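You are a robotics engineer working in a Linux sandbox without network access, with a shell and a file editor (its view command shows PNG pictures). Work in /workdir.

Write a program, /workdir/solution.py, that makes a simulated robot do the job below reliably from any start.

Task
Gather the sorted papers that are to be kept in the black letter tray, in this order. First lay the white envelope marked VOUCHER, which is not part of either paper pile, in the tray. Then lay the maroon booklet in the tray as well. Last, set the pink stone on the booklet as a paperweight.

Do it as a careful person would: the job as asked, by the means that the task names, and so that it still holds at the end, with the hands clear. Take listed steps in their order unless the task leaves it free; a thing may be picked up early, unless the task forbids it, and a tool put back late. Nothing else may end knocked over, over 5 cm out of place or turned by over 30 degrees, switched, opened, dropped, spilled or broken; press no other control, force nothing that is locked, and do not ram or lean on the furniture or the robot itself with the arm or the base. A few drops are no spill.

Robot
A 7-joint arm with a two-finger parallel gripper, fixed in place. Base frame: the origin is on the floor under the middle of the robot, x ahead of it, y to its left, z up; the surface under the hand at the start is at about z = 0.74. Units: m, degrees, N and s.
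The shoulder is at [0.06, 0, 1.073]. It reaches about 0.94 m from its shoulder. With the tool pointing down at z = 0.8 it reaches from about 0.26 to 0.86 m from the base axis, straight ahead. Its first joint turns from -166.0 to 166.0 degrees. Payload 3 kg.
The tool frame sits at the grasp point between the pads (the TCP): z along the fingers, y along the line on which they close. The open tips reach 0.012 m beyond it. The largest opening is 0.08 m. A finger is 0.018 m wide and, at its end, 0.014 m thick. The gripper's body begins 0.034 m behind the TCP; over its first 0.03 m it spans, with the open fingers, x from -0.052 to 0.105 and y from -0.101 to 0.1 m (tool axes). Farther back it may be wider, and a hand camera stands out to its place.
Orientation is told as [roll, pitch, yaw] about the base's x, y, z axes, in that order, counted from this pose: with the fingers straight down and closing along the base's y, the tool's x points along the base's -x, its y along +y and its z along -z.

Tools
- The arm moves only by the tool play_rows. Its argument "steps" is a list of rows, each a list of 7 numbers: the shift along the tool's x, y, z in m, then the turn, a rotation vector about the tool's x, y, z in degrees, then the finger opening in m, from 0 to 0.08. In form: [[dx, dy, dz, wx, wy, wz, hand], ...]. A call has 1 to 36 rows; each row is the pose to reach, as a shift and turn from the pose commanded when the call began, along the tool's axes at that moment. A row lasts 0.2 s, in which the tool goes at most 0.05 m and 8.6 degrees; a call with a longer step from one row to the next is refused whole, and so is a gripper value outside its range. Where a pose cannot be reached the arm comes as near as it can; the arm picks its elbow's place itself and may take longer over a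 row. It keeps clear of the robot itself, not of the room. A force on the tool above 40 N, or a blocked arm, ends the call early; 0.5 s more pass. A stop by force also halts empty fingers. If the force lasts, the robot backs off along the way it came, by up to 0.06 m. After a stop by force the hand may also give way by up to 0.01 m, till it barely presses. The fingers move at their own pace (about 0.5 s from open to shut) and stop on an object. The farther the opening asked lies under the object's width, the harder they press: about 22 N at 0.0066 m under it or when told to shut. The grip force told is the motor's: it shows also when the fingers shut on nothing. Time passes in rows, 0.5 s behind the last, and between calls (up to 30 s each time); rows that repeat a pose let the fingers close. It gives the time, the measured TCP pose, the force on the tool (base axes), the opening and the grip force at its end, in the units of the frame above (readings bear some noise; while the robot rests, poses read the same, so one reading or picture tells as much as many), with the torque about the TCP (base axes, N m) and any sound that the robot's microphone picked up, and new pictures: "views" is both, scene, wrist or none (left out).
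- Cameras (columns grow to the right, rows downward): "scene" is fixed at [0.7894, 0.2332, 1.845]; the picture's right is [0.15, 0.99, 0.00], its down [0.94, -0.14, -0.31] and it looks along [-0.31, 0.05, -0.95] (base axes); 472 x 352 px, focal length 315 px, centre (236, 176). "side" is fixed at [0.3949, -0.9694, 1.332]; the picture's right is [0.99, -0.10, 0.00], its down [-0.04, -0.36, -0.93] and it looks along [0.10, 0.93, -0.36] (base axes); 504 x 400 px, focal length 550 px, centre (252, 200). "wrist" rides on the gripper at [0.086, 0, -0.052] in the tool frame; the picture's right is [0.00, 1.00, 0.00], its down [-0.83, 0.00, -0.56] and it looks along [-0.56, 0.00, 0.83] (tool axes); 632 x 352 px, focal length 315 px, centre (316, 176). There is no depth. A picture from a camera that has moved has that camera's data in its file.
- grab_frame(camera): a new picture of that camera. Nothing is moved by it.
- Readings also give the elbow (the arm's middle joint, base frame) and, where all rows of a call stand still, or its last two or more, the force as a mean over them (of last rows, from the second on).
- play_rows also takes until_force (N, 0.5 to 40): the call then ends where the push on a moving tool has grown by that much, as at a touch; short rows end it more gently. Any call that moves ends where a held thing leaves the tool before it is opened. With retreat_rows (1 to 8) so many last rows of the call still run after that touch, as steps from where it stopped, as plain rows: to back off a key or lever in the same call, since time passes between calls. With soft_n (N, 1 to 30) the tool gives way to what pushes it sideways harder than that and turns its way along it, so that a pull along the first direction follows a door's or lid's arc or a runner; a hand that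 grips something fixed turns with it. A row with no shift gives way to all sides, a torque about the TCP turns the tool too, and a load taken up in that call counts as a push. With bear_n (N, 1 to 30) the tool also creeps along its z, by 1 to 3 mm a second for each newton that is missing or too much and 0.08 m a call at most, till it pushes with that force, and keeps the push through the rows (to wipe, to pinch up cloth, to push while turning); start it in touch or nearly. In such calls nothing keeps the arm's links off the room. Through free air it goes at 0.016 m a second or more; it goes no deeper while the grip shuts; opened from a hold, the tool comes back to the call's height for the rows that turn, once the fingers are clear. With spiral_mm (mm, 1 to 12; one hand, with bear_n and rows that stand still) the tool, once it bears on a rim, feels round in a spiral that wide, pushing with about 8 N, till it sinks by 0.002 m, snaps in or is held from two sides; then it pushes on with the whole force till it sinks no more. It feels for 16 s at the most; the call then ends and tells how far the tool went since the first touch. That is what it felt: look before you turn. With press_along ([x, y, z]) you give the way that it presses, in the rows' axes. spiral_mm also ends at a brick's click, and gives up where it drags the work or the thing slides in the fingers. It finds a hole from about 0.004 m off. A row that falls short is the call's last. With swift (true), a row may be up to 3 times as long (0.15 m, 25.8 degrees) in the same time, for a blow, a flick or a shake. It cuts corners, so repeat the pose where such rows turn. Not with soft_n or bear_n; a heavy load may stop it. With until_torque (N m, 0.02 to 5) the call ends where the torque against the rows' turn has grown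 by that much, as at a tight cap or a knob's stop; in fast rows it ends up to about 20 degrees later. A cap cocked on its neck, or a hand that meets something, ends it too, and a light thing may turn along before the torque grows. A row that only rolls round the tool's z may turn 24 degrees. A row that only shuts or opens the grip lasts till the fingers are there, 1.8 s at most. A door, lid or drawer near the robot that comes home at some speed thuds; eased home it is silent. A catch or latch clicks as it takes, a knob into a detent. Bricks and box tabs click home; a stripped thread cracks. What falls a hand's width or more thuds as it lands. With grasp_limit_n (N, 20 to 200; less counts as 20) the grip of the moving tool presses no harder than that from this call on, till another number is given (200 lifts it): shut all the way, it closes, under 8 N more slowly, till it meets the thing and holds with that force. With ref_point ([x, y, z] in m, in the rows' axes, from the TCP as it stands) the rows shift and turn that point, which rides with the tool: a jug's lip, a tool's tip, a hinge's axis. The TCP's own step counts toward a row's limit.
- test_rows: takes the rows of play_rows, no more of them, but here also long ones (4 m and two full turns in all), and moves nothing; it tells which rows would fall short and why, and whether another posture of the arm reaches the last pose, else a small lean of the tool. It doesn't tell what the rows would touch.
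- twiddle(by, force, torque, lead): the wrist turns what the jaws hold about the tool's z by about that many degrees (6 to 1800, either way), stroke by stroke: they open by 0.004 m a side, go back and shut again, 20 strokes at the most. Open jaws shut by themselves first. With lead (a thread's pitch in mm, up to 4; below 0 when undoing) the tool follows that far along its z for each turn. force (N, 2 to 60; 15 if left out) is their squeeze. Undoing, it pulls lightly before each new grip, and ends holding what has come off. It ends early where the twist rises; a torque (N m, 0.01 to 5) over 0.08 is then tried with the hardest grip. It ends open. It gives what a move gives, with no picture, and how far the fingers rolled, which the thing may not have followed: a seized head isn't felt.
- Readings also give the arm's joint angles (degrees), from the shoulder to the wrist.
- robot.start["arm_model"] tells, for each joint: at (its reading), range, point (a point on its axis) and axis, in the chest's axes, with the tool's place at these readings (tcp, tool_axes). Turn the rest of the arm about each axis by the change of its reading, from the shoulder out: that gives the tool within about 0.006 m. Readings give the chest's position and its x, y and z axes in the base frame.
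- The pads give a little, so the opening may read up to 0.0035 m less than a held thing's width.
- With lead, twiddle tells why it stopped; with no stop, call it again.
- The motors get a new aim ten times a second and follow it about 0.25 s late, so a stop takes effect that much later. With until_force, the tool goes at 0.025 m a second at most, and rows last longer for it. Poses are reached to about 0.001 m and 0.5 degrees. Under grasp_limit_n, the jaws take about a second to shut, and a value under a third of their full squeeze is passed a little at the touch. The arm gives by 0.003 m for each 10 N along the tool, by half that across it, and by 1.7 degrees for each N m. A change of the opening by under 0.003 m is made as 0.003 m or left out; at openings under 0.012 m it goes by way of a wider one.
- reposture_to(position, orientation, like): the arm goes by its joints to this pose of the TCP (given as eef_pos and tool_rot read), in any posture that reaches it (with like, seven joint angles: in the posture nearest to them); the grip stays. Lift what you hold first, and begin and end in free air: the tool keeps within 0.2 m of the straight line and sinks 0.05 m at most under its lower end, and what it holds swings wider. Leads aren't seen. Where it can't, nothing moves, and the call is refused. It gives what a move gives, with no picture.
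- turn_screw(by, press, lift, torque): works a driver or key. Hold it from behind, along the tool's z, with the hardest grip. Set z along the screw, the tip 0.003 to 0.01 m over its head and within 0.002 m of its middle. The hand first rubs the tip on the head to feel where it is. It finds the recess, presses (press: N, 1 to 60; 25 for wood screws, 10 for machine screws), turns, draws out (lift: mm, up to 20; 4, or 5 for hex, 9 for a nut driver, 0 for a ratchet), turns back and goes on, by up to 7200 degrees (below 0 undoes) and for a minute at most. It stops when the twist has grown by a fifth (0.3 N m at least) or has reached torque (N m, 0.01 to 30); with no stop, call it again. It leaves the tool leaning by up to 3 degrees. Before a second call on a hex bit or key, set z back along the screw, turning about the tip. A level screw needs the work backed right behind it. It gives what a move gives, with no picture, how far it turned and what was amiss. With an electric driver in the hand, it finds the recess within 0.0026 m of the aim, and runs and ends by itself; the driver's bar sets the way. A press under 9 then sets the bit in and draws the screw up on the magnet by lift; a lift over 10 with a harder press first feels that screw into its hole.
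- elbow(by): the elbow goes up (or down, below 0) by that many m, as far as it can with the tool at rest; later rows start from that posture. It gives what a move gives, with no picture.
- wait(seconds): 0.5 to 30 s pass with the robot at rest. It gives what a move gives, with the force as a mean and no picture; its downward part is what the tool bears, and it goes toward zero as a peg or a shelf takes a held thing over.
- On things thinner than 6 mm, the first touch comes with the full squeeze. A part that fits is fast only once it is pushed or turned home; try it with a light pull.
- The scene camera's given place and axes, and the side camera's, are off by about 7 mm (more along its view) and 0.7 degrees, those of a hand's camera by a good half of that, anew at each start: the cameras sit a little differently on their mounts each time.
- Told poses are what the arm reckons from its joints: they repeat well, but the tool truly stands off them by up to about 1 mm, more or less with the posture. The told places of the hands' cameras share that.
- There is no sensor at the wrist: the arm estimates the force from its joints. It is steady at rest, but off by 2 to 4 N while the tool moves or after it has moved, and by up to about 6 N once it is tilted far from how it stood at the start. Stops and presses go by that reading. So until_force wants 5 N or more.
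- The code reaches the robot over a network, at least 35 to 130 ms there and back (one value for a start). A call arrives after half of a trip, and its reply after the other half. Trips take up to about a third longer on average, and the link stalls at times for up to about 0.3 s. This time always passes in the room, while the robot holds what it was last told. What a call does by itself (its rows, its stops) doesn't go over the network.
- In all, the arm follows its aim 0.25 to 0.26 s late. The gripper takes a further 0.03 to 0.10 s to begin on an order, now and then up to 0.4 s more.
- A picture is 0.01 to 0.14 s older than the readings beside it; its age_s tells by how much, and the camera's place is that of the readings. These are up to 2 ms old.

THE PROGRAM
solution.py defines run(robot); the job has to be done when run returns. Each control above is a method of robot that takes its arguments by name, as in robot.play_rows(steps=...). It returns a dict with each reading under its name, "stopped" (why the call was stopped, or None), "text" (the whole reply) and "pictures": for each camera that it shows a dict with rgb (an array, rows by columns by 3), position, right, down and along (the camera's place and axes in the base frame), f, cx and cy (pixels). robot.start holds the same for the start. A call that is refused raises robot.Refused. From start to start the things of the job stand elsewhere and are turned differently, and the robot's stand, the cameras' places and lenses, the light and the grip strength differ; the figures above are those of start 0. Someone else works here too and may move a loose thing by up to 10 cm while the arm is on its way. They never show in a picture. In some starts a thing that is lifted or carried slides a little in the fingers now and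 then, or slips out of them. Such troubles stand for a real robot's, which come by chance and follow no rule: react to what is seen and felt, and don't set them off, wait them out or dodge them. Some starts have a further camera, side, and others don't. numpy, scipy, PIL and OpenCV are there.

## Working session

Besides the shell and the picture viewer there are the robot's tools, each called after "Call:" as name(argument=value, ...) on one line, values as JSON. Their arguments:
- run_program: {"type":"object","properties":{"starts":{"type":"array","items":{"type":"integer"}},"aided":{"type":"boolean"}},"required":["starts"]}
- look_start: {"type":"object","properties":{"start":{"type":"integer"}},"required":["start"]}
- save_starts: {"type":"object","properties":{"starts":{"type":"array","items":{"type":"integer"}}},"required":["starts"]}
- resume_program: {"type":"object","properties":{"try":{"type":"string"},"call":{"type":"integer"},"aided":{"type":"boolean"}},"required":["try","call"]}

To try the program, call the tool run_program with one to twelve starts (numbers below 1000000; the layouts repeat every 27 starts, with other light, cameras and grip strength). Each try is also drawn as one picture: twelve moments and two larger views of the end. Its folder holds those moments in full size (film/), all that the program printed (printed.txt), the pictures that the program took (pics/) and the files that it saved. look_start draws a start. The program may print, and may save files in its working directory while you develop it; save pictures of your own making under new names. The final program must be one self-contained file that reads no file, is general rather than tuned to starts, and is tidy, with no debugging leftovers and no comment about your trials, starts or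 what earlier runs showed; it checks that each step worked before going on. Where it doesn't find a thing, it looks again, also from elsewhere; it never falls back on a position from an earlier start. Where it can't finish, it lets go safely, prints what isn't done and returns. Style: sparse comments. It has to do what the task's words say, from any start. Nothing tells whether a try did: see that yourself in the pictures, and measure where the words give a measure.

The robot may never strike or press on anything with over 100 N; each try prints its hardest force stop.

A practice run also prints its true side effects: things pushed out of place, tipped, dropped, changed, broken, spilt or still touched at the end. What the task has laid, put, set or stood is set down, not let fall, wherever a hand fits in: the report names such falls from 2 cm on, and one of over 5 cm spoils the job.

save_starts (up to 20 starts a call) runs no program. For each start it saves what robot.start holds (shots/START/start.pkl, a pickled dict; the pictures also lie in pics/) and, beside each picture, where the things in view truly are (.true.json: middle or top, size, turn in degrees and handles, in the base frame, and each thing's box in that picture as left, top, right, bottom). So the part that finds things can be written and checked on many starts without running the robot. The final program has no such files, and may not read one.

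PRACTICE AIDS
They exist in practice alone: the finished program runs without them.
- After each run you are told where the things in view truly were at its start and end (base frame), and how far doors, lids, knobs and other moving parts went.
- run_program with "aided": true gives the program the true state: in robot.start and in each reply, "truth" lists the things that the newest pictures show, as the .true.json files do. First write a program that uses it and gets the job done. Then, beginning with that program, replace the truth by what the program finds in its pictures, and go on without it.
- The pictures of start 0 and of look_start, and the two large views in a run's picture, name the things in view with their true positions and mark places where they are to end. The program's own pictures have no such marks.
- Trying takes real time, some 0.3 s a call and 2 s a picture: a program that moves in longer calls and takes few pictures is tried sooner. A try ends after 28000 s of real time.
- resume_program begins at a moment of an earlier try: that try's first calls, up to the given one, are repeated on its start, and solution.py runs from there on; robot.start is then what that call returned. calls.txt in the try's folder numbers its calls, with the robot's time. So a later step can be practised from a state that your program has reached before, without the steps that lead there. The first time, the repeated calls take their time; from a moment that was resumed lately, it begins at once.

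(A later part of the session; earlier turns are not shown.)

Call:
run_program(starts=[4,5,6,7,9,10,12,13], aided=true)

```text
start 4: the program ran to its end; ended at 246 s after 150 calls; force stops 2, the hardest at 40 N; side effects: none; picture: runs/010_start4/film.png
truly, at the start (base frame, m): voucher envelope middle [0.367, -0.534, 0.741], turned 81.0 degrees; letter tray top [0.445, 0.044, 0.744], turned 99.0 degrees; maroon booklet middle [0.31, -0.305, 0.742], turned -153.0 degrees; rose quartz stone middle [0.698, 0.307, 0.803], turned -85.0 degrees
truly, at the end (base frame, m): voucher envelope middle [0.403, 0.038, 0.745], turned -81.0 degrees; letter tray top [0.445, 0.044, 0.744], turned 99.0 degrees; maroon booklet middle [0.396, 0.039, 0.747], turned 9.0 degrees; rose quartz stone middle [0.396, 0.038, 0.778], turned -85.0 degrees; letter tray middle [0.445, 0.044, 0.772], turned 99.0 degrees; note sheet middle [0.678, 0.137, 0.74], its own corners [[0.63, 0.213, 0.74], [0.589, 0.122, 0.74], [0.726, 0.061, 0.74], [0.767, 0.152, 0.74]], 100% lying open
truly, parts that move: button of the front black pen slides from 0 (shut) to 6 (open) mm: -0 at the start, -0 to -0 on the way, -0 at the end; button of the rear black pen slides from 0 (shut) to 6 (open) mm: -0 at the start, -0 to -0 on the way, -0 at the end; button of the side black pen slides from 0 (shut) to 6 (open) mm: -0 at the start, -0 to -0 on the way, -0 at the end; button of the blue pen slides from 0 (shut) to 6 (open) mm: -0 at the start, -0 to -0 on the way, -0 at the end; top pages of the notebook turns from 0 (shut) to 178 (open) degrees: -0 at the start, -0 to -0 on the way, -0 at the end; near louvred closet door turns from 0 (shut) to 75 (open) degrees: 0 at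 the start, 0 to 0 on the way, 0 at the end

start 5: the program ran to its end; ended at 259 s after 157 calls; force stops 1, the hardest at 40 N; side effects: none; picture: runs/010_start5/film.png
truly, at the start (base frame, m): voucher envelope middle [0.669, -0.139, 0.741], turned 53.0 degrees; letter tray top [0.334, 0.355, 0.744], turned 142.0 degrees; maroon booklet middle [0.556, 0.021, 0.742], turned -139.0 degrees; rose quartz stone middle [0.312, 0.746, 0.803], turned -40.0 degrees; letter tray middle [0.334, 0.355, 0.773], turned 142.0 degrees; note sheet middle [0.418, 0.612, 0.74], its own corners [[0.33, 0.631, 0.74], [0.366, 0.538, 0.74], [0.506, 0.592, 0.74], [0.47, 0.685, 0.74]], 100% lying open; navy box lid middle [0.219, 0.737, 0.759], turned -47.0 degrees; dried starfish middle [0.205, 0.762, 0.783], turned 3.0 degrees
truly, at the end (base frame, m): voucher envelope middle [0.307, 0.319, 0.745], turned -38.0 degrees; letter tray top [0.334, 0.355, 0.744], turned 142.0 degrees; maroon booklet middle [0.302, 0.315, 0.747], turned 52.0 degrees; rose quartz stone middle [0.301, 0.315, 0.778], turned -40.0 degrees; letter tray middle [0.334, 0.355, 0.772], turned 142.0 degrees
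truly, parts that move: button of the front black pen slides from 0 (shut) to 6 (open) mm: -0 at the start, -0 to -0 on the way, -0 at the end; button of the side black pen slides from 0 (shut) to 6 (open) mm: -0 at the start, -0 to -0 on the way, -0 at the end; top pages of the notebook turns from 0 (shut) to 178 (open) degrees: -0 at the start, -0 to -0 on the way, -0 at the end; near louvred closet door turns from 0 (shut) to 75 (open) degrees: 0 at the start, 0 to 0 on the way, 0 at the end

start 6: the program ran to its end; ended at 240 s after 139 calls; force stops 0; side effects: none; picture: runs/010_start6/film.png
truly, at the start (base frame, m): voucher envelope middle [0.801, -0.077, 0.741], turned -26.0 degrees; letter tray top [0.341, 0.337, 0.744], turned 131.0 degrees; maroon booklet middle [0.528, 0.059, 0.742], turned 78.0 degrees; rose quartz stone middle [0.348, 0.782, 0.803], turned -40.0 degrees; letter tray middle [0.341, 0.337, 0.772], turned 131.0 degrees
truly, at the end (base frame, m): voucher envelope middle [0.305, 0.309, 0.745], turned 132.0 degrees; letter tray top [0.341, 0.337, 0.744], turned 131.0 degrees; maroon booklet middle [0.3, 0.303, 0.747], turned -138.0 degrees; rose quartz stone middle [0.3, 0.301, 0.778], turned -42.0 degrees; letter tray middle [0.341, 0.337, 0.772], turned 131.0 degrees
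truly, parts that move: button of the front black pen slides from 0 (shut) to 6 (open) mm: -0 at the start, -0 to -0 on the way, -0 at the end; button of the side black pen slides from 0 (shut) to 6 (open) mm: -0 at the start, -0 to -0 on the way, -0 at the end; top pages of the notebook turns from 0 (shut) to 178 (open) degrees: -0 at the start, -0 to -0 on the way, -0 at the end; near louvred closet door turns from 0 (shut) to 75 (open) degrees: 0 at the start, 0 to 0 on the way, 0 at the end

start 7: the program ran to its end; ended at 228 s after 138 calls; force stops 0; side effects: none; picture: runs/010_start7/film.png
truly, at the start (base frame, m): voucher envelope middle [0.762, -0.074, 0.741], turned 132.0 degrees; letter tray top [0.325, 0.39, 0.744], turned 35.0 degrees; maroon booklet middle [0.53, 0.192, 0.742], turned 134.0 degrees; rose quartz stone middle [0.312, 0.817, 0.803], turned -40.0 degrees; letter tray middle [0.325, 0.39, 0.772], turned 35.0 degrees
truly, at the end (base frame, m): voucher envelope middle [0.3, 0.428, 0.745], turned -145.0 degrees; letter tray top [0.325, 0.39, 0.744], turned 35.0 degrees; maroon booklet middle [0.295, 0.435, 0.747], turned 125.0 degrees; rose quartz stone middle [0.296, 0.435, 0.778], turned -42.0 degrees; letter tray middle [0.325, 0.39, 0.772], turned 35.0 degrees; note sheet middle [0.418, 0.682, 0.74], its own corners [[0.33, 0.702, 0.74], [0.366, 0.609, 0.74], [0.506, 0.663, 0.74], [0.47, 0.756, 0.74]], 100% lying open
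truly, parts that move: top pages of the notebook turns from 0 (shut) to 178 (open) degrees: -0 at the start, -0 to -0 on the way, -0 at the end; near louvred closet door turns from 0 (shut) to 75 (open) degrees: 0 at the start, 0 to 0 on the way, 0 at the end

start 9: the program ran to its end; ended at 260 s after 172 calls; force stops 1, the hardest at 40 N; side effects: none; picture: runs/010_start9/film.png
truly, at the start (base frame, m): voucher envelope middle [0.775, 0.038, 0.741], turned -76.0 degrees; letter tray top [0.373, 0.367, 0.744], turned -47.0 degrees; maroon booklet middle [0.511, 0.132, 0.742], turned 16.0 degrees; rose quartz stone middle [0.312, 0.817, 0.803], turned -40.0 degrees; letter tray middle [0.373, 0.367, 0.772], turned -47.0 degrees
truly, at the end (base frame, m): voucher envelope middle [0.339, 0.337, 0.745], turned 133.0 degrees; letter tray top [0.373, 0.367, 0.744], turned -47.0 degrees; maroon booklet middle [0.334, 0.331, 0.747], turned -137.0 degrees; rose quartz stone middle [0.335, 0.332, 0.778], turned -41.0 degrees; letter tray middle [0.373, 0.367, 0.772], turned -47.0 degrees
truly, parts that move: button of the front black pen slides from 0 (shut) to 6 (open) mm: -0 at the start, -0 to -0 on the way, -0 at the end; top pages of the notebook turns from 0 (shut) to 178 (open) degrees: -0 at the start, -0 to -0 on the way, -0 at the end; near louvred closet door turns from 0 (shut) to 75 (open) degrees: 0 at the start, 0 to 0 on the way, 0 at the end

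start 10: the program ran to its end; ended at 278 s after 166 calls; force stops 0; side effects: none; picture: runs/010_start10/film.png
truly, at the start (base frame, m): voucher envelope middle [0.818, -0.115, 0.741], turned -142.0 degrees; letter tray top [0.36, 0.398, 0.744], turned -39.0 degrees; maroon booklet middle [0.595, 0.169, 0.742], turned 64.0 degrees; rose quartz stone middle [0.312, 0.746, 0.803], turned -40.0 degrees
truly, at the end (base frame, m): voucher envelope middle [0.333, 0.364, 0.745], turned -39.0 degrees; letter tray top [0.36, 0.398, 0.744], turned -39.0 degrees; maroon booklet middle [0.327, 0.359, 0.747], turned -129.0 degrees; rose quartz stone middle [0.327, 0.359, 0.778], turned -40.0 degrees; letter tray middle [0.36, 0.398, 0.772], turned -39.0 degrees; note sheet middle [0.418, 0.612, 0.74], its own corners [[0.33, 0.632, 0.74], [0.366, 0.538, 0.74], [0.506, 0.592, 0.74], [0.47, 0.685, 0.74]], 100% lying open
truly, parts that move: button of the front black pen slides from 0 (shut) to 6 (open) mm: -0 at the start, -0 to -0 on the way, -0 at the end; button of the rear black pen slides from 0 (shut) to 6 (open) mm: -0 at the start, -0 to -0 on the way, -0 at the end; button of the side black pen slides from 0 (shut) to 6 (open) mm: -0 at the start, -0 to -0 on the way, -0 at the end; button of the blue pen slides from 0 (shut) to 6 (open) mm: -0 at the start, -0 to -0 on the way, -0 at the end; top pages of the notebook turns from 0 (shut) to 178 (open) degrees: -0 at the start, -0 to -0 on the way, -0 at the end; near louvred closet door turns from 0 (shut) to 75 (open) degrees: 0 at the start, 0 to 0 on the way, 0 at the end

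start 12: the program ran to its end; ended at 262 s after 165 calls; force stops 1, the hardest at 40 N; side effects: none; picture: runs/010_start12/film.png
truly, at the start (base frame, m): voucher envelope middle [0.819, -0.184, 0.741], turned -96.0 degrees; letter tray top [0.34, 0.32, 0.744], turned 41.0 degrees; maroon booklet middle [0.722, 0.092, 0.742], turned 78.0 degrees; rose quartz stone middle [0.383, 0.746, 0.803], turned -40.0 degrees; letter tray middle [0.34, 0.32, 0.772], turned 41.0 degrees
truly, at the end (base frame, m): voucher envelope middle [0.31, 0.356, 0.745], turned 41.0 degrees; letter tray top [0.34, 0.32, 0.744], turned 41.0 degrees; maroon booklet middle [0.306, 0.362, 0.747], turned 131.0 degrees; rose quartz stone middle [0.305, 0.362, 0.778], turned -40.0 degrees; letter tray middle [0.34, 0.32, 0.772], turned 41.0 degrees
truly, parts that move: button of the front black pen slides from 0 (shut) to 6 (open) mm: -0 at the start, -0 to -0 on the way, -0 at the end; top pages of the notebook turns from 0 (shut) to 178 (open) degrees: -0 at the start, -0 to -0 on the way, -0 at the end; near louvred closet door turns from 0 (shut) to 75 (open) degrees: 0 at the start, 0 to 0 on the way, 0 at the end

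start 13: the program ran to its end; ended at 302 s after 178 calls; force stops 0; side effects: none; picture: runs/010_start13/film.png
truly, at the start (base frame, m): voucher envelope middle [0.843, -0.215, 0.741], turned -137.0 degrees; letter tray top [0.361, 0.239, 0.744], turned 53.0 degrees; maroon booklet middle [0.6, -0.052, 0.742], turned 140.0 degrees; rose quartz stone middle [0.347, 0.711, 0.803], turned -40.0 degrees
truly, at the end (base frame, m): voucher envelope middle [0.325, 0.266, 0.745], turned -127.0 degrees; letter tray top [0.361, 0.239, 0.744], turned 53.0 degrees; maroon booklet middle [0.319, 0.272, 0.747], turned -37.0 degrees; rose quartz stone middle [0.319, 0.271, 0.778], turned -40.0 degrees; letter tray middle [0.361, 0.239, 0.772], turned 53.0 degrees; note sheet middle [0.453, 0.577, 0.74], its own corners [[0.365, 0.596, 0.74], [0.401, 0.503, 0.74], [0.541, 0.557, 0.74], [0.505, 0.65, 0.74]], 100% lying open
truly, parts that move: button of the front black pen slides from 0 (shut) to 6 (open) mm: -0 at the start, -0 to -0 on the way, -0 at the end; button of the side black pen slides from 0 (shut) to 6 (open) mm: -0 at the start, -0 to -0 on the way, -0 at the end; button of the rear black pen slides from 0 (shut) to 6 (open) mm: -0 at the start, -0 to -0 on the way, -0 at the end; top pages of the notebook turns from 0 (shut) to 178 (open) degrees: -0 at the start, -0 to -0 on the way, -0 at the end; near louvred closet door turns from 0 (shut) to 75 (open) degrees: 0 at the start, 0 to 0 on the way, 0 at the end
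```

```bash
cd /workdir && ls && ls dev runs && cat dev/a_head.py dev/b_arm.py
```

```text
dev
pics
runs
shots
solution.py
start0
dev:
a_head.py
arm.py
b_arm.py
c_stub.py
common.py
core.py
d_plan.py
e_job.py
f1.py
ik1.py
ik2.py
m1.png
m2.png
m3.png
mont.py
p1.py
q.py
r1.py
sum.py
t1.py
tile.py
v.py

runs:
003_start0
004_start0
005_start0
006_start0
007_start0
008_start0
009_start1
009_start2
009_start3
010_start10
010_start12
010_start13
010_start4
010_start5
010_start6
010_start7
010_start9
"""Lay the voucher envelope and the maroon booklet in the letter tray, then the stone on top.

Both papers are wider than the jaws, so each is slid part way over the desk's front edge,
taken by its faces with a level hand, and let down into the tray along the lower finger.
"""
from collections import namedtuple

import cv2
import numpy as np
from scipy import ndimage, optimize
from scipy.spatial.transform import Rotation

Paper = namedtuple('Paper', 'name length width thick overhang')
Spot = namedtuple('Spot', 'centre angle')
Stone = namedtuple('Stone', 'centre angle')
Press = namedtuple('Press', 'at yaw pitch grip')

ENVELOPE = Paper('envelope', 0.190, 0.098, 0.002, 0.034)
BOOKLET = Paper('booklet', 0.180, 0.108, 0.004, 0.037)
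TRAY_LENGTH, TRAY_WIDTH, TRAY_HEIGHT, TRAY_FLOOR = 0.345, 0.255, 0.065, 0.004
STONE_SIZE = np.array([0.089, 0.066, 0.057])
DESK_Z = 0.74
HOVER_Z = DESK_Z + 0.14
LOOK_Z = DESK_Z + 0.21
TIP = 0.012
OPEN = 0.08
SQUARE = 8.0
WIGGLE = 0.015
DOWN = np.diag([-1.0, 1.0, -1.0])


class GiveUp(Exception):
    pass


def unit(deg):
    a = np.radians(deg)
    return np.stack([np.cos(a), np.sin(a)], -1)


def heading(v):
    return np.degrees(np.arctan2(v[1], v[0]))


def wrap(deg, period=360.0):
    return (deg + period / 2) % period - period / 2


def norm(v):
    return np.linalg.norm(v, axis=-1)


def lift(xy, z):
    xy = np.asarray(xy, float)
    return np.concatenate([xy, np.broadcast_to(z, xy.shape[:-1])[..., None]], -1)


def pose(xy, z, yaw, roll=0.0, pitch=0.0):
    return np.array([xy[0], xy[1], z, roll, pitch, yaw], float)


def axes_of(p):
    return Rotation.from_euler('xyz', p[3:], degrees=True).as_matrix() @ DOWN


def corners(centre, angle, length, width):
    signs = np.array([[1, 1], [-1, 1], [-1, -1], [1, -1]]) / 2
    along, across = unit(angle)[..., None, :], unit(angle + 90)[..., None, :]
    return np.asarray(centre)[..., None, :] + signs[:, :1] * length * along + signs[:, 1:] * width * across


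def outline(paper, centre, angle):
    return corners(centre, angle, paper.length, paper.width)


def gap(a, b):
    """Separation of rectangles given by their corners; below zero they overlap."""
    a, b = np.broadcast_arrays(a, b)
    sides = np.concatenate([np.diff(a[..., :3, :], axis=-2), np.diff(b[..., :3, :], axis=-2)], -2)
    sides = np.swapaxes(sides / norm(sides)[..., None], -1, -2)
    pa, pb = a @ sides, b @ sides
    return np.maximum(pa.min(-2) - pb.max(-2), pb.min(-2) - pa.max(-2)).max(-1)


class Desk:
    """Coordinates on the desk: u runs along the front edge to the right, v inward from it."""

    def __init__(self, yaw, origin, end):
        self.yaw, self.origin, self.end = yaw, np.asarray(origin), end
        self.axes = unit(np.array([yaw, yaw + 90]))

    def at(self, uv):
        return self.origin + np.asarray(uv) @ self.axes

    def uv(self, xy):
        return (np.asarray(xy) - self.origin) @ self.axes.T

    def inset(self, xy):
        uv = self.uv(xy)
        return np.minimum(uv[..., 1], self.end - uv[..., 0])


class Arm:
    """Moves between poses [x, y, z, roll, pitch, yaw] in straight lines."""

    def __init__(self, robot):
        self.robot = robot
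        model = robot.start['arm_model']
        shoulder = np.array(robot.start['chest position']) + model['point'][0]
        self.shoulder, self.shoulder_z = shoulder[:2], shoulder[2]
        self.grip = OPEN
        self.pose = np.r_[robot.start['eef_pos'], robot.start['tool_rot']]
        self.read(robot.start, self.pose)

    def read(self, reply, aim):
        told = np.array(reply['tool_rot'], float)
        told = aim[3:] + wrap(told - aim[3:])
        reset = reply['stopped'] and 'measured one' in reply['stopped']
        self.pose = np.r_[reply['eef_pos'], told if reset or np.abs(told - aim[3:]).max() > 1.5 else aim[3:]]
        self.width = reply['gripper_width']
        self.force = np.array(reply['contact_force'])
        self.stopped = reply['stopped']
        self.joints = np.array(reply['joint angles'])
        self.reply = reply

    def play(self, poses, grip=None, **options):
        """Runs through the poses; false if it was stopped or fell short."""
        self.grip = self.grip if grip is None else grip
        parts = np.array_split(np.array(poses), -(-len(poses) // 36))
        for part in parts:
            axes = axes_of(self.pose)
            steps = [[*((p[:3] - self.pose[:3]) @ axes),
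                      *Rotation.from_matrix(axes.T @ axes_of(p)).as_rotvec(degrees=True), self.grip] for p in part]
            self.read(self.robot.play_rows(steps=np.round(steps, 5).tolist(), **options), part[-1])
            if self.stopped or norm(self.pose[:3] - part[-1][:3]) > 0.015:
                return False
        return True

    def line(self, start, goal, step=0.04, spin=7.0):
        change = goal - start
        count = int(np.ceil(max(norm(change[:3]) / step, np.abs(change[3:]).sum() / spin, 1)))
        return [start + change * k / count for k in range(1, count + 1)]

    def move(self, *goals, grip=None, step=0.04, spin=7.0, **options):
        poses = [self.pose]
        for goal in goals:
            poses += self.line(poses[-1], goal, step, spin)
        poses = np.array(poses[1:])
        turned = np.cumsum(np.abs(np.diff(poses[:, 3:], axis=0, prepend=self.pose[None, 3:])).sum(1))
        return all(self.play(poses[turned // 160 == k], grip, **options) for k in np.unique(turned // 160))

    def straighten(self, limit):
        """Brings the elbow back on top if it has swung aside. Only for use in free air."""
        if abs(self.joints[2]) < limit:
            return
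        bearing, here = self.bearing(self.pose[:2]), self.pose
        like = [bearing, self.joints[1] * np.cos(np.radians(self.joints[2])), 0, self.joints[3], 0,
                self.joints[5], bearing - here[5]]
        try:
            before = self.joints
            self.read(self.robot.reposture_to(position=here[:3].tolist(), orientation=wrap(here[3:]).tolist(),
                                              like=[float(a) for a in like]), here)
            log('  straighten', before.round(), self.joints.round(), self.stopped)
        except self.robot.Refused as e:
            log('  refused', e)

    def raised(self, z):
        return np.r_[self.pose[:2], z, self.pose[3:]]

    def bearing(self, xy):
        return heading((np.asarray(xy) - self.shoulder).T)

    def yaw_room(self, xy, yaw):
        """Degrees left to the wrist's stops."""
        twist = yaw - self.bearing(xy)
        return np.minimum(twist + 105, 195 - twist)

    def reaches(self, p):
        axis = axes_of(p)[:, 2]
        back = p[:3] - 0.207 * axis - lift(self.shoulder, self.shoulder_z)
        outward = lift(unit(heading(back)), 0.0)
        outward -= axis * (outward @ axis)
        wrist = back - 0.088 * outward / norm(outward)
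        return norm(wrist) < 0.692 and norm(wrist[:2]) > 0.17 and self.yaw_room(p[:2], p[5]) > 0
```

```bash
cd /workdir && cat dev/c_stub.py dev/d_plan.py dev/e_job.py
```

```text
import pickle
LOG = open('log.txt', 'w')
np.set_printoptions(suppress=True, linewidth=200)
def log(*a):
    print(*a, file=LOG, flush=True)


class Eye:
    N = {'envelope': 'voucher envelope', 'booklet': 'maroon booklet'}

    def __init__(self, robot):
        self.robot, self.T, self.rec, self.tag = robot, {}, [], 'start'
        self.note(robot.start)

    def note(self, r):
        for t in r['truth']:
            if 'centre' in t:
                old = self.T.get(t['name'])
                if old and norm(np.array(old['centre']) - t['centre']) > 0.01 and (t['name'] == 'letter tray' or t['name'] == 'rose quartz stone' and self.tag not in ('stoneheld', 'final')):
                    log('!! moved', t['name'], old['centre'], old['yaw'], t['centre'], t['yaw'])
                self.T[t['name']] = t
            elif t['name'] == 'letter tray':
                self.T['traytop'] = t
        for cam, p in r['pictures'].items():
            self.rec.append(dict(tag=self.tag, cam=cam, pic=p, T=dict(self.T), seen=[t['name'] for t in r['truth']], reply={k: v for k, v in r.items() if k not in ('pictures', 'truth')}))

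    def shoot(self, cam='wrist'):
        r = self.robot.grab_frame(camera=cam)
        self.note(r)
        return r['pictures'][cam]

    def stub_desk(self, arm):
        st = self.T['rose quartz stone']; yaw = st['yaw'] - 5
        u, v = unit(yaw), unit(yaw + 90)
        d = np.array(st['centre'][:2]) - arm.shoulder
        return Desk(yaw, arm.shoulder + v * (d @ v - 0.46), d @ u + 1.045)

    def paper(self, pic, paper):
        t = self.T[self.N[paper.name]]
        if t['tilt']: log('  TILT', t)
        return Spot(np.array(t['centre'][:2]), t['yaw'] + (90 if paper is BOOKLET else 0))

    def tray(self, pic):
        t = self.T['traytop']
        return Spot(np.array(t['top'][:2]), t['yaw'] + 90)

    def stone(self, pic):
        t = self.T['rose quartz stone']
        return Stone(np.array(t['centre']), t['yaw'] + 90)

    def dump(self):
        pickle.dump(self.rec, open('rec.pkl', 'wb'))


class Planner:
    """Finds slides that bring a paper to the front edge, square to it and touching nothing."""

    MARGIN = 0.008

    def __init__(self, arm, desk, tray):
        self.arm, self.desk = arm, desk
        self.tray = corners(tray.centre, tray.angle, TRAY_LENGTH, TRAY_WIDTH)
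        beyond_end = corners(desk.at([desk.end + 0.26, 0.2]), desk.yaw, 0.4, 1.0)
        back_of_desk = corners(desk.at([0.0, 0.60]), desk.yaw, 2.0, 0.4)
        self.tall, self.flat = [self.tray, beyond_end], [self.tray, back_of_desk]
        u, v = np.meshgrid(np.arange(desk.end - 0.08, -0.45, -0.02), np.arange(0.085, 0.29, 0.02))
        places = desk.at(np.c_[u.ravel(), v.ravel()])
        distance = norm(places - arm.shoulder)
        self.places = places[(distance > 0.33) & (distance < 0.75)]

    def clearance(self, paper, centres, angles, others):
        shape = outline(paper, centres, angles)
        return np.min([gap(shape, other) for other in self.flat + others], axis=0)

    def slide_clearance(self, paper, starts, goals, angle, others):
        """Least clearance on straight slides; a paper that starts close to something may leave it."""
        starts, goals = np.broadcast_arrays(starts, goals)
        path = starts + np.linspace(0, 1, 14).reshape((-1,) + (1,) * starts.ndim) * (goals - starts)
        shape = outline(paper, path, angle)
        gaps = np.array([gap(shape, other) for other in self.flat + others])
        leaving = (gaps[:, :1] < self.MARGIN) & (gaps > gaps[:, :1] - 0.001)
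        gaps[:, :-1] = np.where(leaving, np.maximum(gaps, self.MARGIN), gaps)[:, :-1]
        return gaps.min(axis=(0, 1))

    def route(self, paper, spot, others):
        """The place to turn at, the turn, and the goal at the edge; None if there is no way."""
        desk = self.desk
        skew = wrap(spot.angle - desk.yaw, 180)
        square = abs(skew) < SQUARE
        us = np.arange(desk.end - 0.125, 0.39, -0.015)
        if square and 0.38 < desk.uv(spot.centre)[0] < desk.end - 0.11:
            us = np.r_[us, desk.uv(spot.centre)[0]]
        goals = desk.at(np.c_[us, np.full(len(us), paper.width / 2 - paper.overhang)])
        places = np.vstack([spot.centre, self.places])
        first = self.slide_clearance(paper, spot.centre, places, spot.angle, others)
        first[0] = 1.0
        last = self.slide_clearance(paper, places[:, None], goals[None], desk.yaw + skew * square, others)
        length = norm(places - spot.centre)[:, None] + norm(places[:, None] - goals)
        length += np.abs(us - 0.5) + 0.12 * (np.arange(len(places)) > 0)[:, None]
        best = None
        for turn in [0.0] if square else [-skew, -skew + np.copysign(180, skew)]:
            room = np.minimum(first[:, None], last)
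            if turn:
                angles = spot.angle + np.linspace(0, turn, 16)[:, None]
                turning = self.clearance(paper, places[None], angles, others).min(0) - WIGGLE
                hand = np.min([gap(corners(places, a, 0.22, 0.11), self.tray) for a in angles[::3, 0]], axis=0)
                turning = np.minimum(turning, hand - WIGGLE)
                if desk.inset(spot.centre) < 0.07 or not self.press(paper, spot, spot.centre, True):
                    turning[0] = -1
                room = np.minimum(room, turning[:, None])
            cost = length + 0.003 * abs(turn) + 8 * np.maximum(0.03 - room, 0)
            cost[room < self.MARGIN] = np.inf
            i, j = np.unravel_index(cost.argmin(), cost.shape)
            if np.isfinite(cost[i, j]) and (best is None or cost[i, j] < best[0]):
                best = cost[i, j], (places[i] if i else None), turn, goals[j]
        return best and best[1:]

    def parking(self, paper, spot, other, other_spot):
        """A place for the other paper that opens a route for this one."""
        fixed = [outline(paper, *spot)]
        room = self.slide_clearance(other, other_spot.centre, self.places, other_spot.angle, fixed)
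        final = self.clearance(other, self.places, other_spot.angle, fixed)
        places = self.places[(room >= self.MARGIN) & (final > 0.02)]
        for place in sorted(places, key=lambda p: p @ self.desk.axes[0] - p @ self.desk.axes[1])[:40]:
            if self.route(paper, spot, [outline(other, place, other_spot.angle)]):
                return place
        return None

    def hand_room(self, xy, yaw):
        body, camera = corners(xy, yaw, 0.09, 0.204), corners(xy - 0.07 * unit(yaw), yaw, 0.08, 0.06)
        return min(gap(part, thing) for part in (body, camera) for thing in self.tall)

    def press(self, paper, spot, goal, spread_only=False, turn=0.0):
        """Where and how to set the fingertips on a paper for a slide to the goal."""
        along, across = unit(spot.angle), unit(spot.angle + 90)
        bearing = self.arm.bearing(spot.centre)
        yaws = bearing + 45 + wrap(spot.angle + 90 - bearing - 45, 180) + np.array([-180, 0, 180])
        options = [(abs(b) + 2 * abs(a), a, b, yaw, 0.0, OPEN) for yaw in yaws for a in (0, -0.02, 0.02)
                   for b in (0, -0.012, 0.012, -0.024, 0.024) if not (spread_only and (a or b))]
        if not spread_only:
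            options += [(0.2 + abs(a) + abs(b) + pitch / 500, a, b, bearing + twist, pitch, 0.0)
                        for a in (0, -0.035, 0.035, -0.065, 0.065) for b in (0, -0.025, 0.025)
                        for twist, pitch in [(t, 0.0) for t in range(-60, 180, 30)] + [(165, 20.0), (165, 35.0)]]
        best = None
        for cost, a, b, yaw, pitch, grip in options:
            if best and cost > best[0]:
                continue
            at = spot.centre + a * along + b * across
            ends = [(at, yaw), (at + goal - spot.centre, yaw + turn)]
            if not all(self.arm.reaches(pose(xy, z, y, pitch=pitch)) for xy, y in ends for z in (DESK_Z, HOVER_Z)):
                continue
            tips = [xy + s * (grip / 2 + 0.007) * unit(y + 90) for xy, y in ends for s in (-1, 1)]
            if self.desk.inset(tips).min() < 0.018 or min(self.hand_room(*end) for end in ends) < 0.004:
                continue
            cost += abs(yaw - self.arm.pose[5]) / 1e5 + max(0, 25 - min(self.arm.yaw_room(*end) for end in ends)) / 1e3
            if best is None or cost < best[0]:
                best = cost, Press(at, yaw, pitch, grip)


class Job:
    def __init__(self, robot):
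        self.arm = Arm(robot)
        self.eye = Eye(robot)
        self.desk = self.tray = self.stone = None
        self.spots = {}
        self.todo = ['the envelope is not in the tray', 'the booklet is not in the tray',
                     'the stone is not on the booklet']

    def do(self):
        self.survey()
        for paper in (ENVELOPE, BOOKLET):
            self.file(paper)
            self.todo.pop(0)
        self.weigh_down()
        self.todo.pop(0)

    def travel(self, goal, grip=None):
        arm = self.arm
        if arm.pose[2] < HOVER_Z - 0.02:
            arm.move(arm.raised(HOVER_Z))
        arm.straighten(25)
        above = np.r_[goal[:2], max(goal[2], HOVER_Z), goal[3:]]
        for _ in range(2):
            arrived = arm.move(above, grip=grip)
            if not arrived: log('  travel short', arm.stopped, arm.joints)
            arm.straighten(40 if arrived else 0)
            if arrived:
                break
        return arrived and (goal[2] >= HOVER_Z or arm.move(goal))

    def look_at(self, xy, z=LOOK_Z, yaw=None):
        """A wrist picture from above with the point near its middle."""
        arm = self.arm
        yaw = arm.bearing(xy) if yaw is None else yaw
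        at = xy - (0.62 * (z - DESK_Z) - 0.06) * unit(yaw)
        distance = np.clip(norm(at - arm.shoulder), 0.34, 0.72)
        self.travel(pose(arm.shoulder + distance * unit(arm.bearing(at)), z, yaw), OPEN)
        return self.eye.shoot()

    def survey(self):
        eye = self.eye
        self.desk = desk = eye.stub_desk(self.arm)
        self.travel(pose(desk.at([0.36, 0.16]), DESK_Z + 0.31, desk.yaw), OPEN)
        eye.tag = 'survey'
        eye.shoot(); eye.shoot('scene')
        self.look_at(desk.at([0.45, 0.2]), DESK_Z + 0.28, desk.yaw + 60)
        self.spots = {p: eye.paper(None, p) for p in (ENVELOPE, BOOKLET)}
        self.tray = eye.tray(None)
        self.see_tray()

    def see_tray(self):
        self.eye.tag = 'tray'
        picture = self.look_at(self.tray.centre, DESK_Z + 0.36)
        self.tray = self.eye.tray(picture)
        return picture

    def in_tray(self, paper, spot):
        local = (outline(paper, *spot) - self.tray.centre) @ unit(np.array([0, 90]) + self.tray.angle).T
        return bool((np.abs(local) < [TRAY_LENGTH / 2, TRAY_WIDTH / 2]).all())

    def find(self, paper):
        self.eye.tag = 'find'
        spot = self.spots[paper]
        near_edge = self.desk.uv(spot.centre)[1] < 0.06 and self.desk.uv(spot.centre)[0] > 0.3
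        if near_edge:
            picture = self.look_at(self.desk.at([self.desk.uv(spot.centre)[0], 0.05]), yaw=self.desk.yaw)
        else:
            picture = self.look_at(spot.centre)
        self.spots[paper] = self.eye.paper(picture, paper)
        return self.spots[paper]

    def file(self, paper):
        other = BOOKLET if paper is ENVELOPE else ENVELOPE
        for _ in range(25):
            spot = self.find(paper)
            log(paper.name, np.round(self.desk.uv(spot.centre), 3), round(wrap(spot.angle - self.desk.yaw, 180)))
            if self.in_tray(paper, spot):
                return
            if self.graspable(paper, spot):
                if self.take(paper, spot):
                    self.lay(paper)
                continue
            planner = Planner(self.arm, self.desk, self.tray)
            others = [] if self.in_tray(other, self.spots[other]) else [outline(other, *self.spots[other])]
            route = planner.route(paper, spot, others)
            if route:
                place, turn, goal = route
                if place is not None:
                    self.stroke(planner, paper, place)
                elif turn:
                    self.stroke(planner, paper, spot.centre, turn)
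                else:
                    short = 0.008 if norm(goal - spot.centre) > 0.04 else 0.0
                    self.stroke(planner, paper, goal + short * self.desk.axes[1])
                continue
            place = planner.parking(paper, spot, other, self.find(other)) if others else None
            if place is None:
                raise GiveUp(f'no free way to slide the {paper.name} to the edge')
            self.stroke(planner, other, place)
            self.find(other)
        raise GiveUp(f'the {paper.name} could not be moved')

    def stroke(self, planner, paper, goal, turn=0.0):
        """Presses the fingertips on a paper and drags it to the goal, or turns it in place."""
        arm, spot = self.arm, self.spots[paper]
        twist = np.clip(turn * (1.4 if paper is ENVELOPE else 1.05), -60, 60)
        press = planner.press(paper, spot, goal, bool(turn), twist)
        log('  stroke', np.round(self.desk.uv(goal), 3), round(twist), press and np.round(press[1:], 2))
        if press is None:
            raise GiveUp(f'the {paper.name} is out of reach')
        self.travel(pose(press.at, HOVER_Z, press.yaw, pitch=press.pitch), press.grip)
        self.eye.tag = 'hover'
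        seen = self.eye.paper(self.eye.shoot(), paper)
        if seen is None or norm(seen.centre - spot.centre) > 0.01 or abs(wrap(seen.angle - spot.angle, 180)) > 8:
            log('  moved')
            self.spots[paper] = seen or spot
            return
        top = DESK_Z + paper.thick + TIP
        arm.move(arm.raised(top + 0.014))
        arm.move(arm.raised(top - 0.008), step=0.005, until_force=6)
        bear = dict(bear_n=14 if turn else 10, press_along=(axes_of(arm.pose).T @ [0, 0, -1]).tolist())
        arm.play([arm.pose] * 4, **bear)
        start = arm.pose
        if turn:
            # A paper only turns with the fingers while it also slides.
            rows = 6 * int(np.ceil(abs(twist) / 11))
            yaws = start[5] + twist * np.arange(1, rows + 1) / rows
            sway = WIGGLE * np.sin(np.arange(1, rows + 1) * np.pi / 3)
            arm.play([pose(start[:2] + s * unit(yaw), start[2], yaw) for s, yaw in zip(sway, yaws)], **bear)
        else:
            arm.move(start + np.r_[goal - spot.centre, 0, 0, 0, 0], step=0.012, **bear)
        if arm.stopped: log('  STOP', arm.stopped[:90])
        self.spots[paper] = Spot(spot.centre + arm.pose[:2] - start[:2], spot.angle + np.clip(turn, -50, 50))
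        arm.move(arm.raised(start[2] + 0.01), arm.raised(HOVER_Z))

    def overhang(self, paper, spot):
        return paper.width / 2 - self.desk.uv(spot.centre)[1]

    def graspable(self, paper, spot):
        return (abs(wrap(spot.angle - self.desk.yaw, 180)) < SQUARE
                and self.overhang(paper, spot) > paper.overhang - 0.005
                and 0.35 < self.desk.uv(spot.centre)[0] < self.desk.end - 0.09)

    def take(self, paper, spot):
        """Pinches the overhanging long side with a level hand and lifts the paper over the desk."""
        arm = self.arm
        yaw = self.desk.yaw + wrap(spot.angle - self.desk.yaw, 180)
        inward = unit(yaw + 90)
        self.depth = min(self.overhang(paper, spot) - TIP - 0.007, 0.018)
        at = spot.centre - (paper.width / 2 - self.depth) * inward
        z = DESK_Z + paper.thick / 2 + 0.0005
        before = at - 0.06 * inward
        self.spots[paper] = spot
        if not arm.move(pose(before, z + 0.16, yaw, 45), pose(before, z + 0.06, yaw, 90), pose(before, z, yaw, 90), grip=0.04):
            log('  STOP', arm.stopped)
        arm.move(pose(at, z, yaw, 90), step=0.01, until_force=8)
        if arm.stopped: log('  STOP', arm.stopped[:90])
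        arm.play([arm.pose] * 2, grip=0.0)
        log('  shut', arm.width, arm.reply['grasp_force'], arm.force)
        ok = arm.move(pose(at, z + 0.02, yaw, 90), pose(at + 0.02 * inward, z + 0.09, yaw, 45),
                      pose(at + 0.13 * inward, z + 0.10, yaw, 45), step=0.02, spin=5)
        log('  up', arm.width, arm.stopped)
        self.spots[paper] = Spot(arm.pose[:2], spot.angle)
        return ok and arm.width > 0.0005

    def lay(self, paper):
        """Stands the far edge on the tray's floor and lets the near edge down on the lower finger."""
        arm, tray = self.arm, self.tray
        slope = np.radians(45)
        yaw = self.desk.yaw + 135 + wrap(tray.angle - 90 - self.desk.yaw - 135, 180)
        ahead = unit(yaw + 90)
        floor = DESK_Z + TRAY_FLOOR + (ENVELOPE.thick if paper is BOOKLET else 0)
        near_edge = tray.centre - 0.005 * ahead
        reach = paper.width - self.depth
        at = near_edge + (paper.width - reach * np.cos(slope)) * ahead
        z = floor + 0.002 + reach * np.sin(slope)
        carry = DESK_Z + TRAY_HEIGHT + 0.095
        ok = arm.move(arm.raised(carry), pose(at, carry, yaw, 45), step=0.03, spin=6)
        log('  over', ok, arm.width, arm.stopped, np.round(arm.reply['joint angles']))
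        self.spots[paper] = Spot(arm.pose[:2], arm.pose[5])
        if not ok or arm.width < 0.0005:
            return
        self.eye.tag = 'over'
        self.eye.shoot()
        ok = arm.move(pose(at, z + 0.025, yaw, 45), step=0.02)
        arm.move(pose(at, z, yaw, 45), step=0.005, until_force=6)
        log('  down', ok, arm.stopped, arm.force, np.round(arm.reply['joint angles']))
        arm.play([arm.pose] * 2, grip=0.02)
        arm.play([arm.pose] * 2, grip=0.05)
        arm.play([arm.pose] * 2, grip=OPEN)
        self.eye.tag = 'open'
        self.eye.shoot(); log('  open', self.eye.T[self.eye.N[paper.name]]['foot_top_z'])
        at = near_edge + (OPEN / 2 * np.sin(slope) - TIP * np.cos(slope) + 0.004) * ahead
        z = floor + 0.007 + TIP * np.sin(slope) + (OPEN / 2 + 0.014) * np.cos(slope)
        arm.move(pose(at, z, yaw, 45), step=0.005, until_force=8)
        self.eye.shoot(); log('  low', self.eye.T[self.eye.N[paper.name]]['foot_top_z'], arm.stopped)
        at = at - 0.016 * ahead
        arm.move(pose(at, z, yaw, 45), step=0.004, until_force=8)
        self.eye.shoot(); log('  back', self.eye.T[self.eye.N[paper.name]]['foot_top_z'], arm.stopped)
        arm.move(pose(at, carry, yaw, 45))
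        self.spots[paper] = Spot(near_edge + paper.width / 2 * ahead, yaw)

    def weigh_down(self):
        arm, eye = self.arm, self.eye
        for _ in range(4):
            stone = eye.stone(None)
            bearing = arm.bearing(stone.centre[:2])
            eye.tag = 'stone'
            for side in (-0.06, 0.06):
                at = stone.centre[:2] + side * unit(bearing + 90) - 0.05 * unit(bearing)
                self.travel(pose(at, stone.centre[2] + 0.13, bearing + 165, pitch=32), OPEN)
                stone = eye.stone(eye.shoot())
            yaw = bearing + 105 + wrap(stone.angle - bearing - 105, 180)
            for pitch in (0, 10, 20, 25, 30, 35):
                p = pose(stone.centre[:2], stone.centre[2], yaw, pitch=pitch)
                if arm.reaches(p):
                    break
            axis = np.r_[axes_of(p)[:, 2], 0, 0, 0]
            self.travel(p - 0.08 * axis)
            eye.tag = 'stonehover'
            seen = eye.stone(eye.shoot())
            if norm(seen.centre - stone.centre) > 0.005:
                log('stone moved'); continue
            arm.move(p - 0.045 * axis, step=0.02)
            arm.move(p - 0.007 * axis, step=0.008, until_force=6)
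            log('stone', pitch, arm.stopped, np.round(arm.pose - p, 3), np.round(arm.reply['joint angles']))
            arm.play([arm.pose] * 2, grip=0.0)
            log('  shut', arm.width, arm.reply['grasp_force'], arm.force)
            grasp_z = arm.pose[2]
            carry = DESK_Z + TRAY_HEIGHT + 0.07
            ok = arm.move(arm.raised(grasp_z + 0.02), np.r_[arm.pose[:2] - 0.02 * unit(bearing), carry, arm.pose[3:]], step=0.015)
            eye.tag = 'stoneheld'
            eye.shoot()
            log('  up', ok, arm.width, arm.force, arm.stopped)
            target = self.spots[BOOKLET].centre
            offset = arm.pose[:2] + 0.02 * unit(bearing) - stone.centre[:2]
            at = target + offset
            ok = ok and arm.move(np.r_[at, carry, arm.pose[3:]], step=0.025)
            log('  over', ok, arm.width, arm.stopped)
            if not ok:
                eye.shoot('scene'); continue
            z = DESK_Z + TRAY_FLOOR + 0.006 + grasp_z - (stone.centre[2] - STONE_SIZE[2] / 2)
            arm.move(arm.raised(z + 0.02), step=0.02)
            arm.move(arm.raised(z - 0.01), step=0.005, until_force=6)
            log('  down', round(arm.pose[2] - z, 4), str(arm.stopped)[:30], arm.force, arm.joints)
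            arm.play([arm.pose] * 3, grip=OPEN)
            arm.move(arm.pose - 0.07 * axis, step=0.015)
            eye.tag = 'final'
            self.look_at(target, DESK_Z + 0.25)
            return


def run(robot):
    job = Job(robot)
    try:
        job.do()
    except GiveUp as reason:
        print('Not done:', reason)
    finally:
        job.eye.dump()
```

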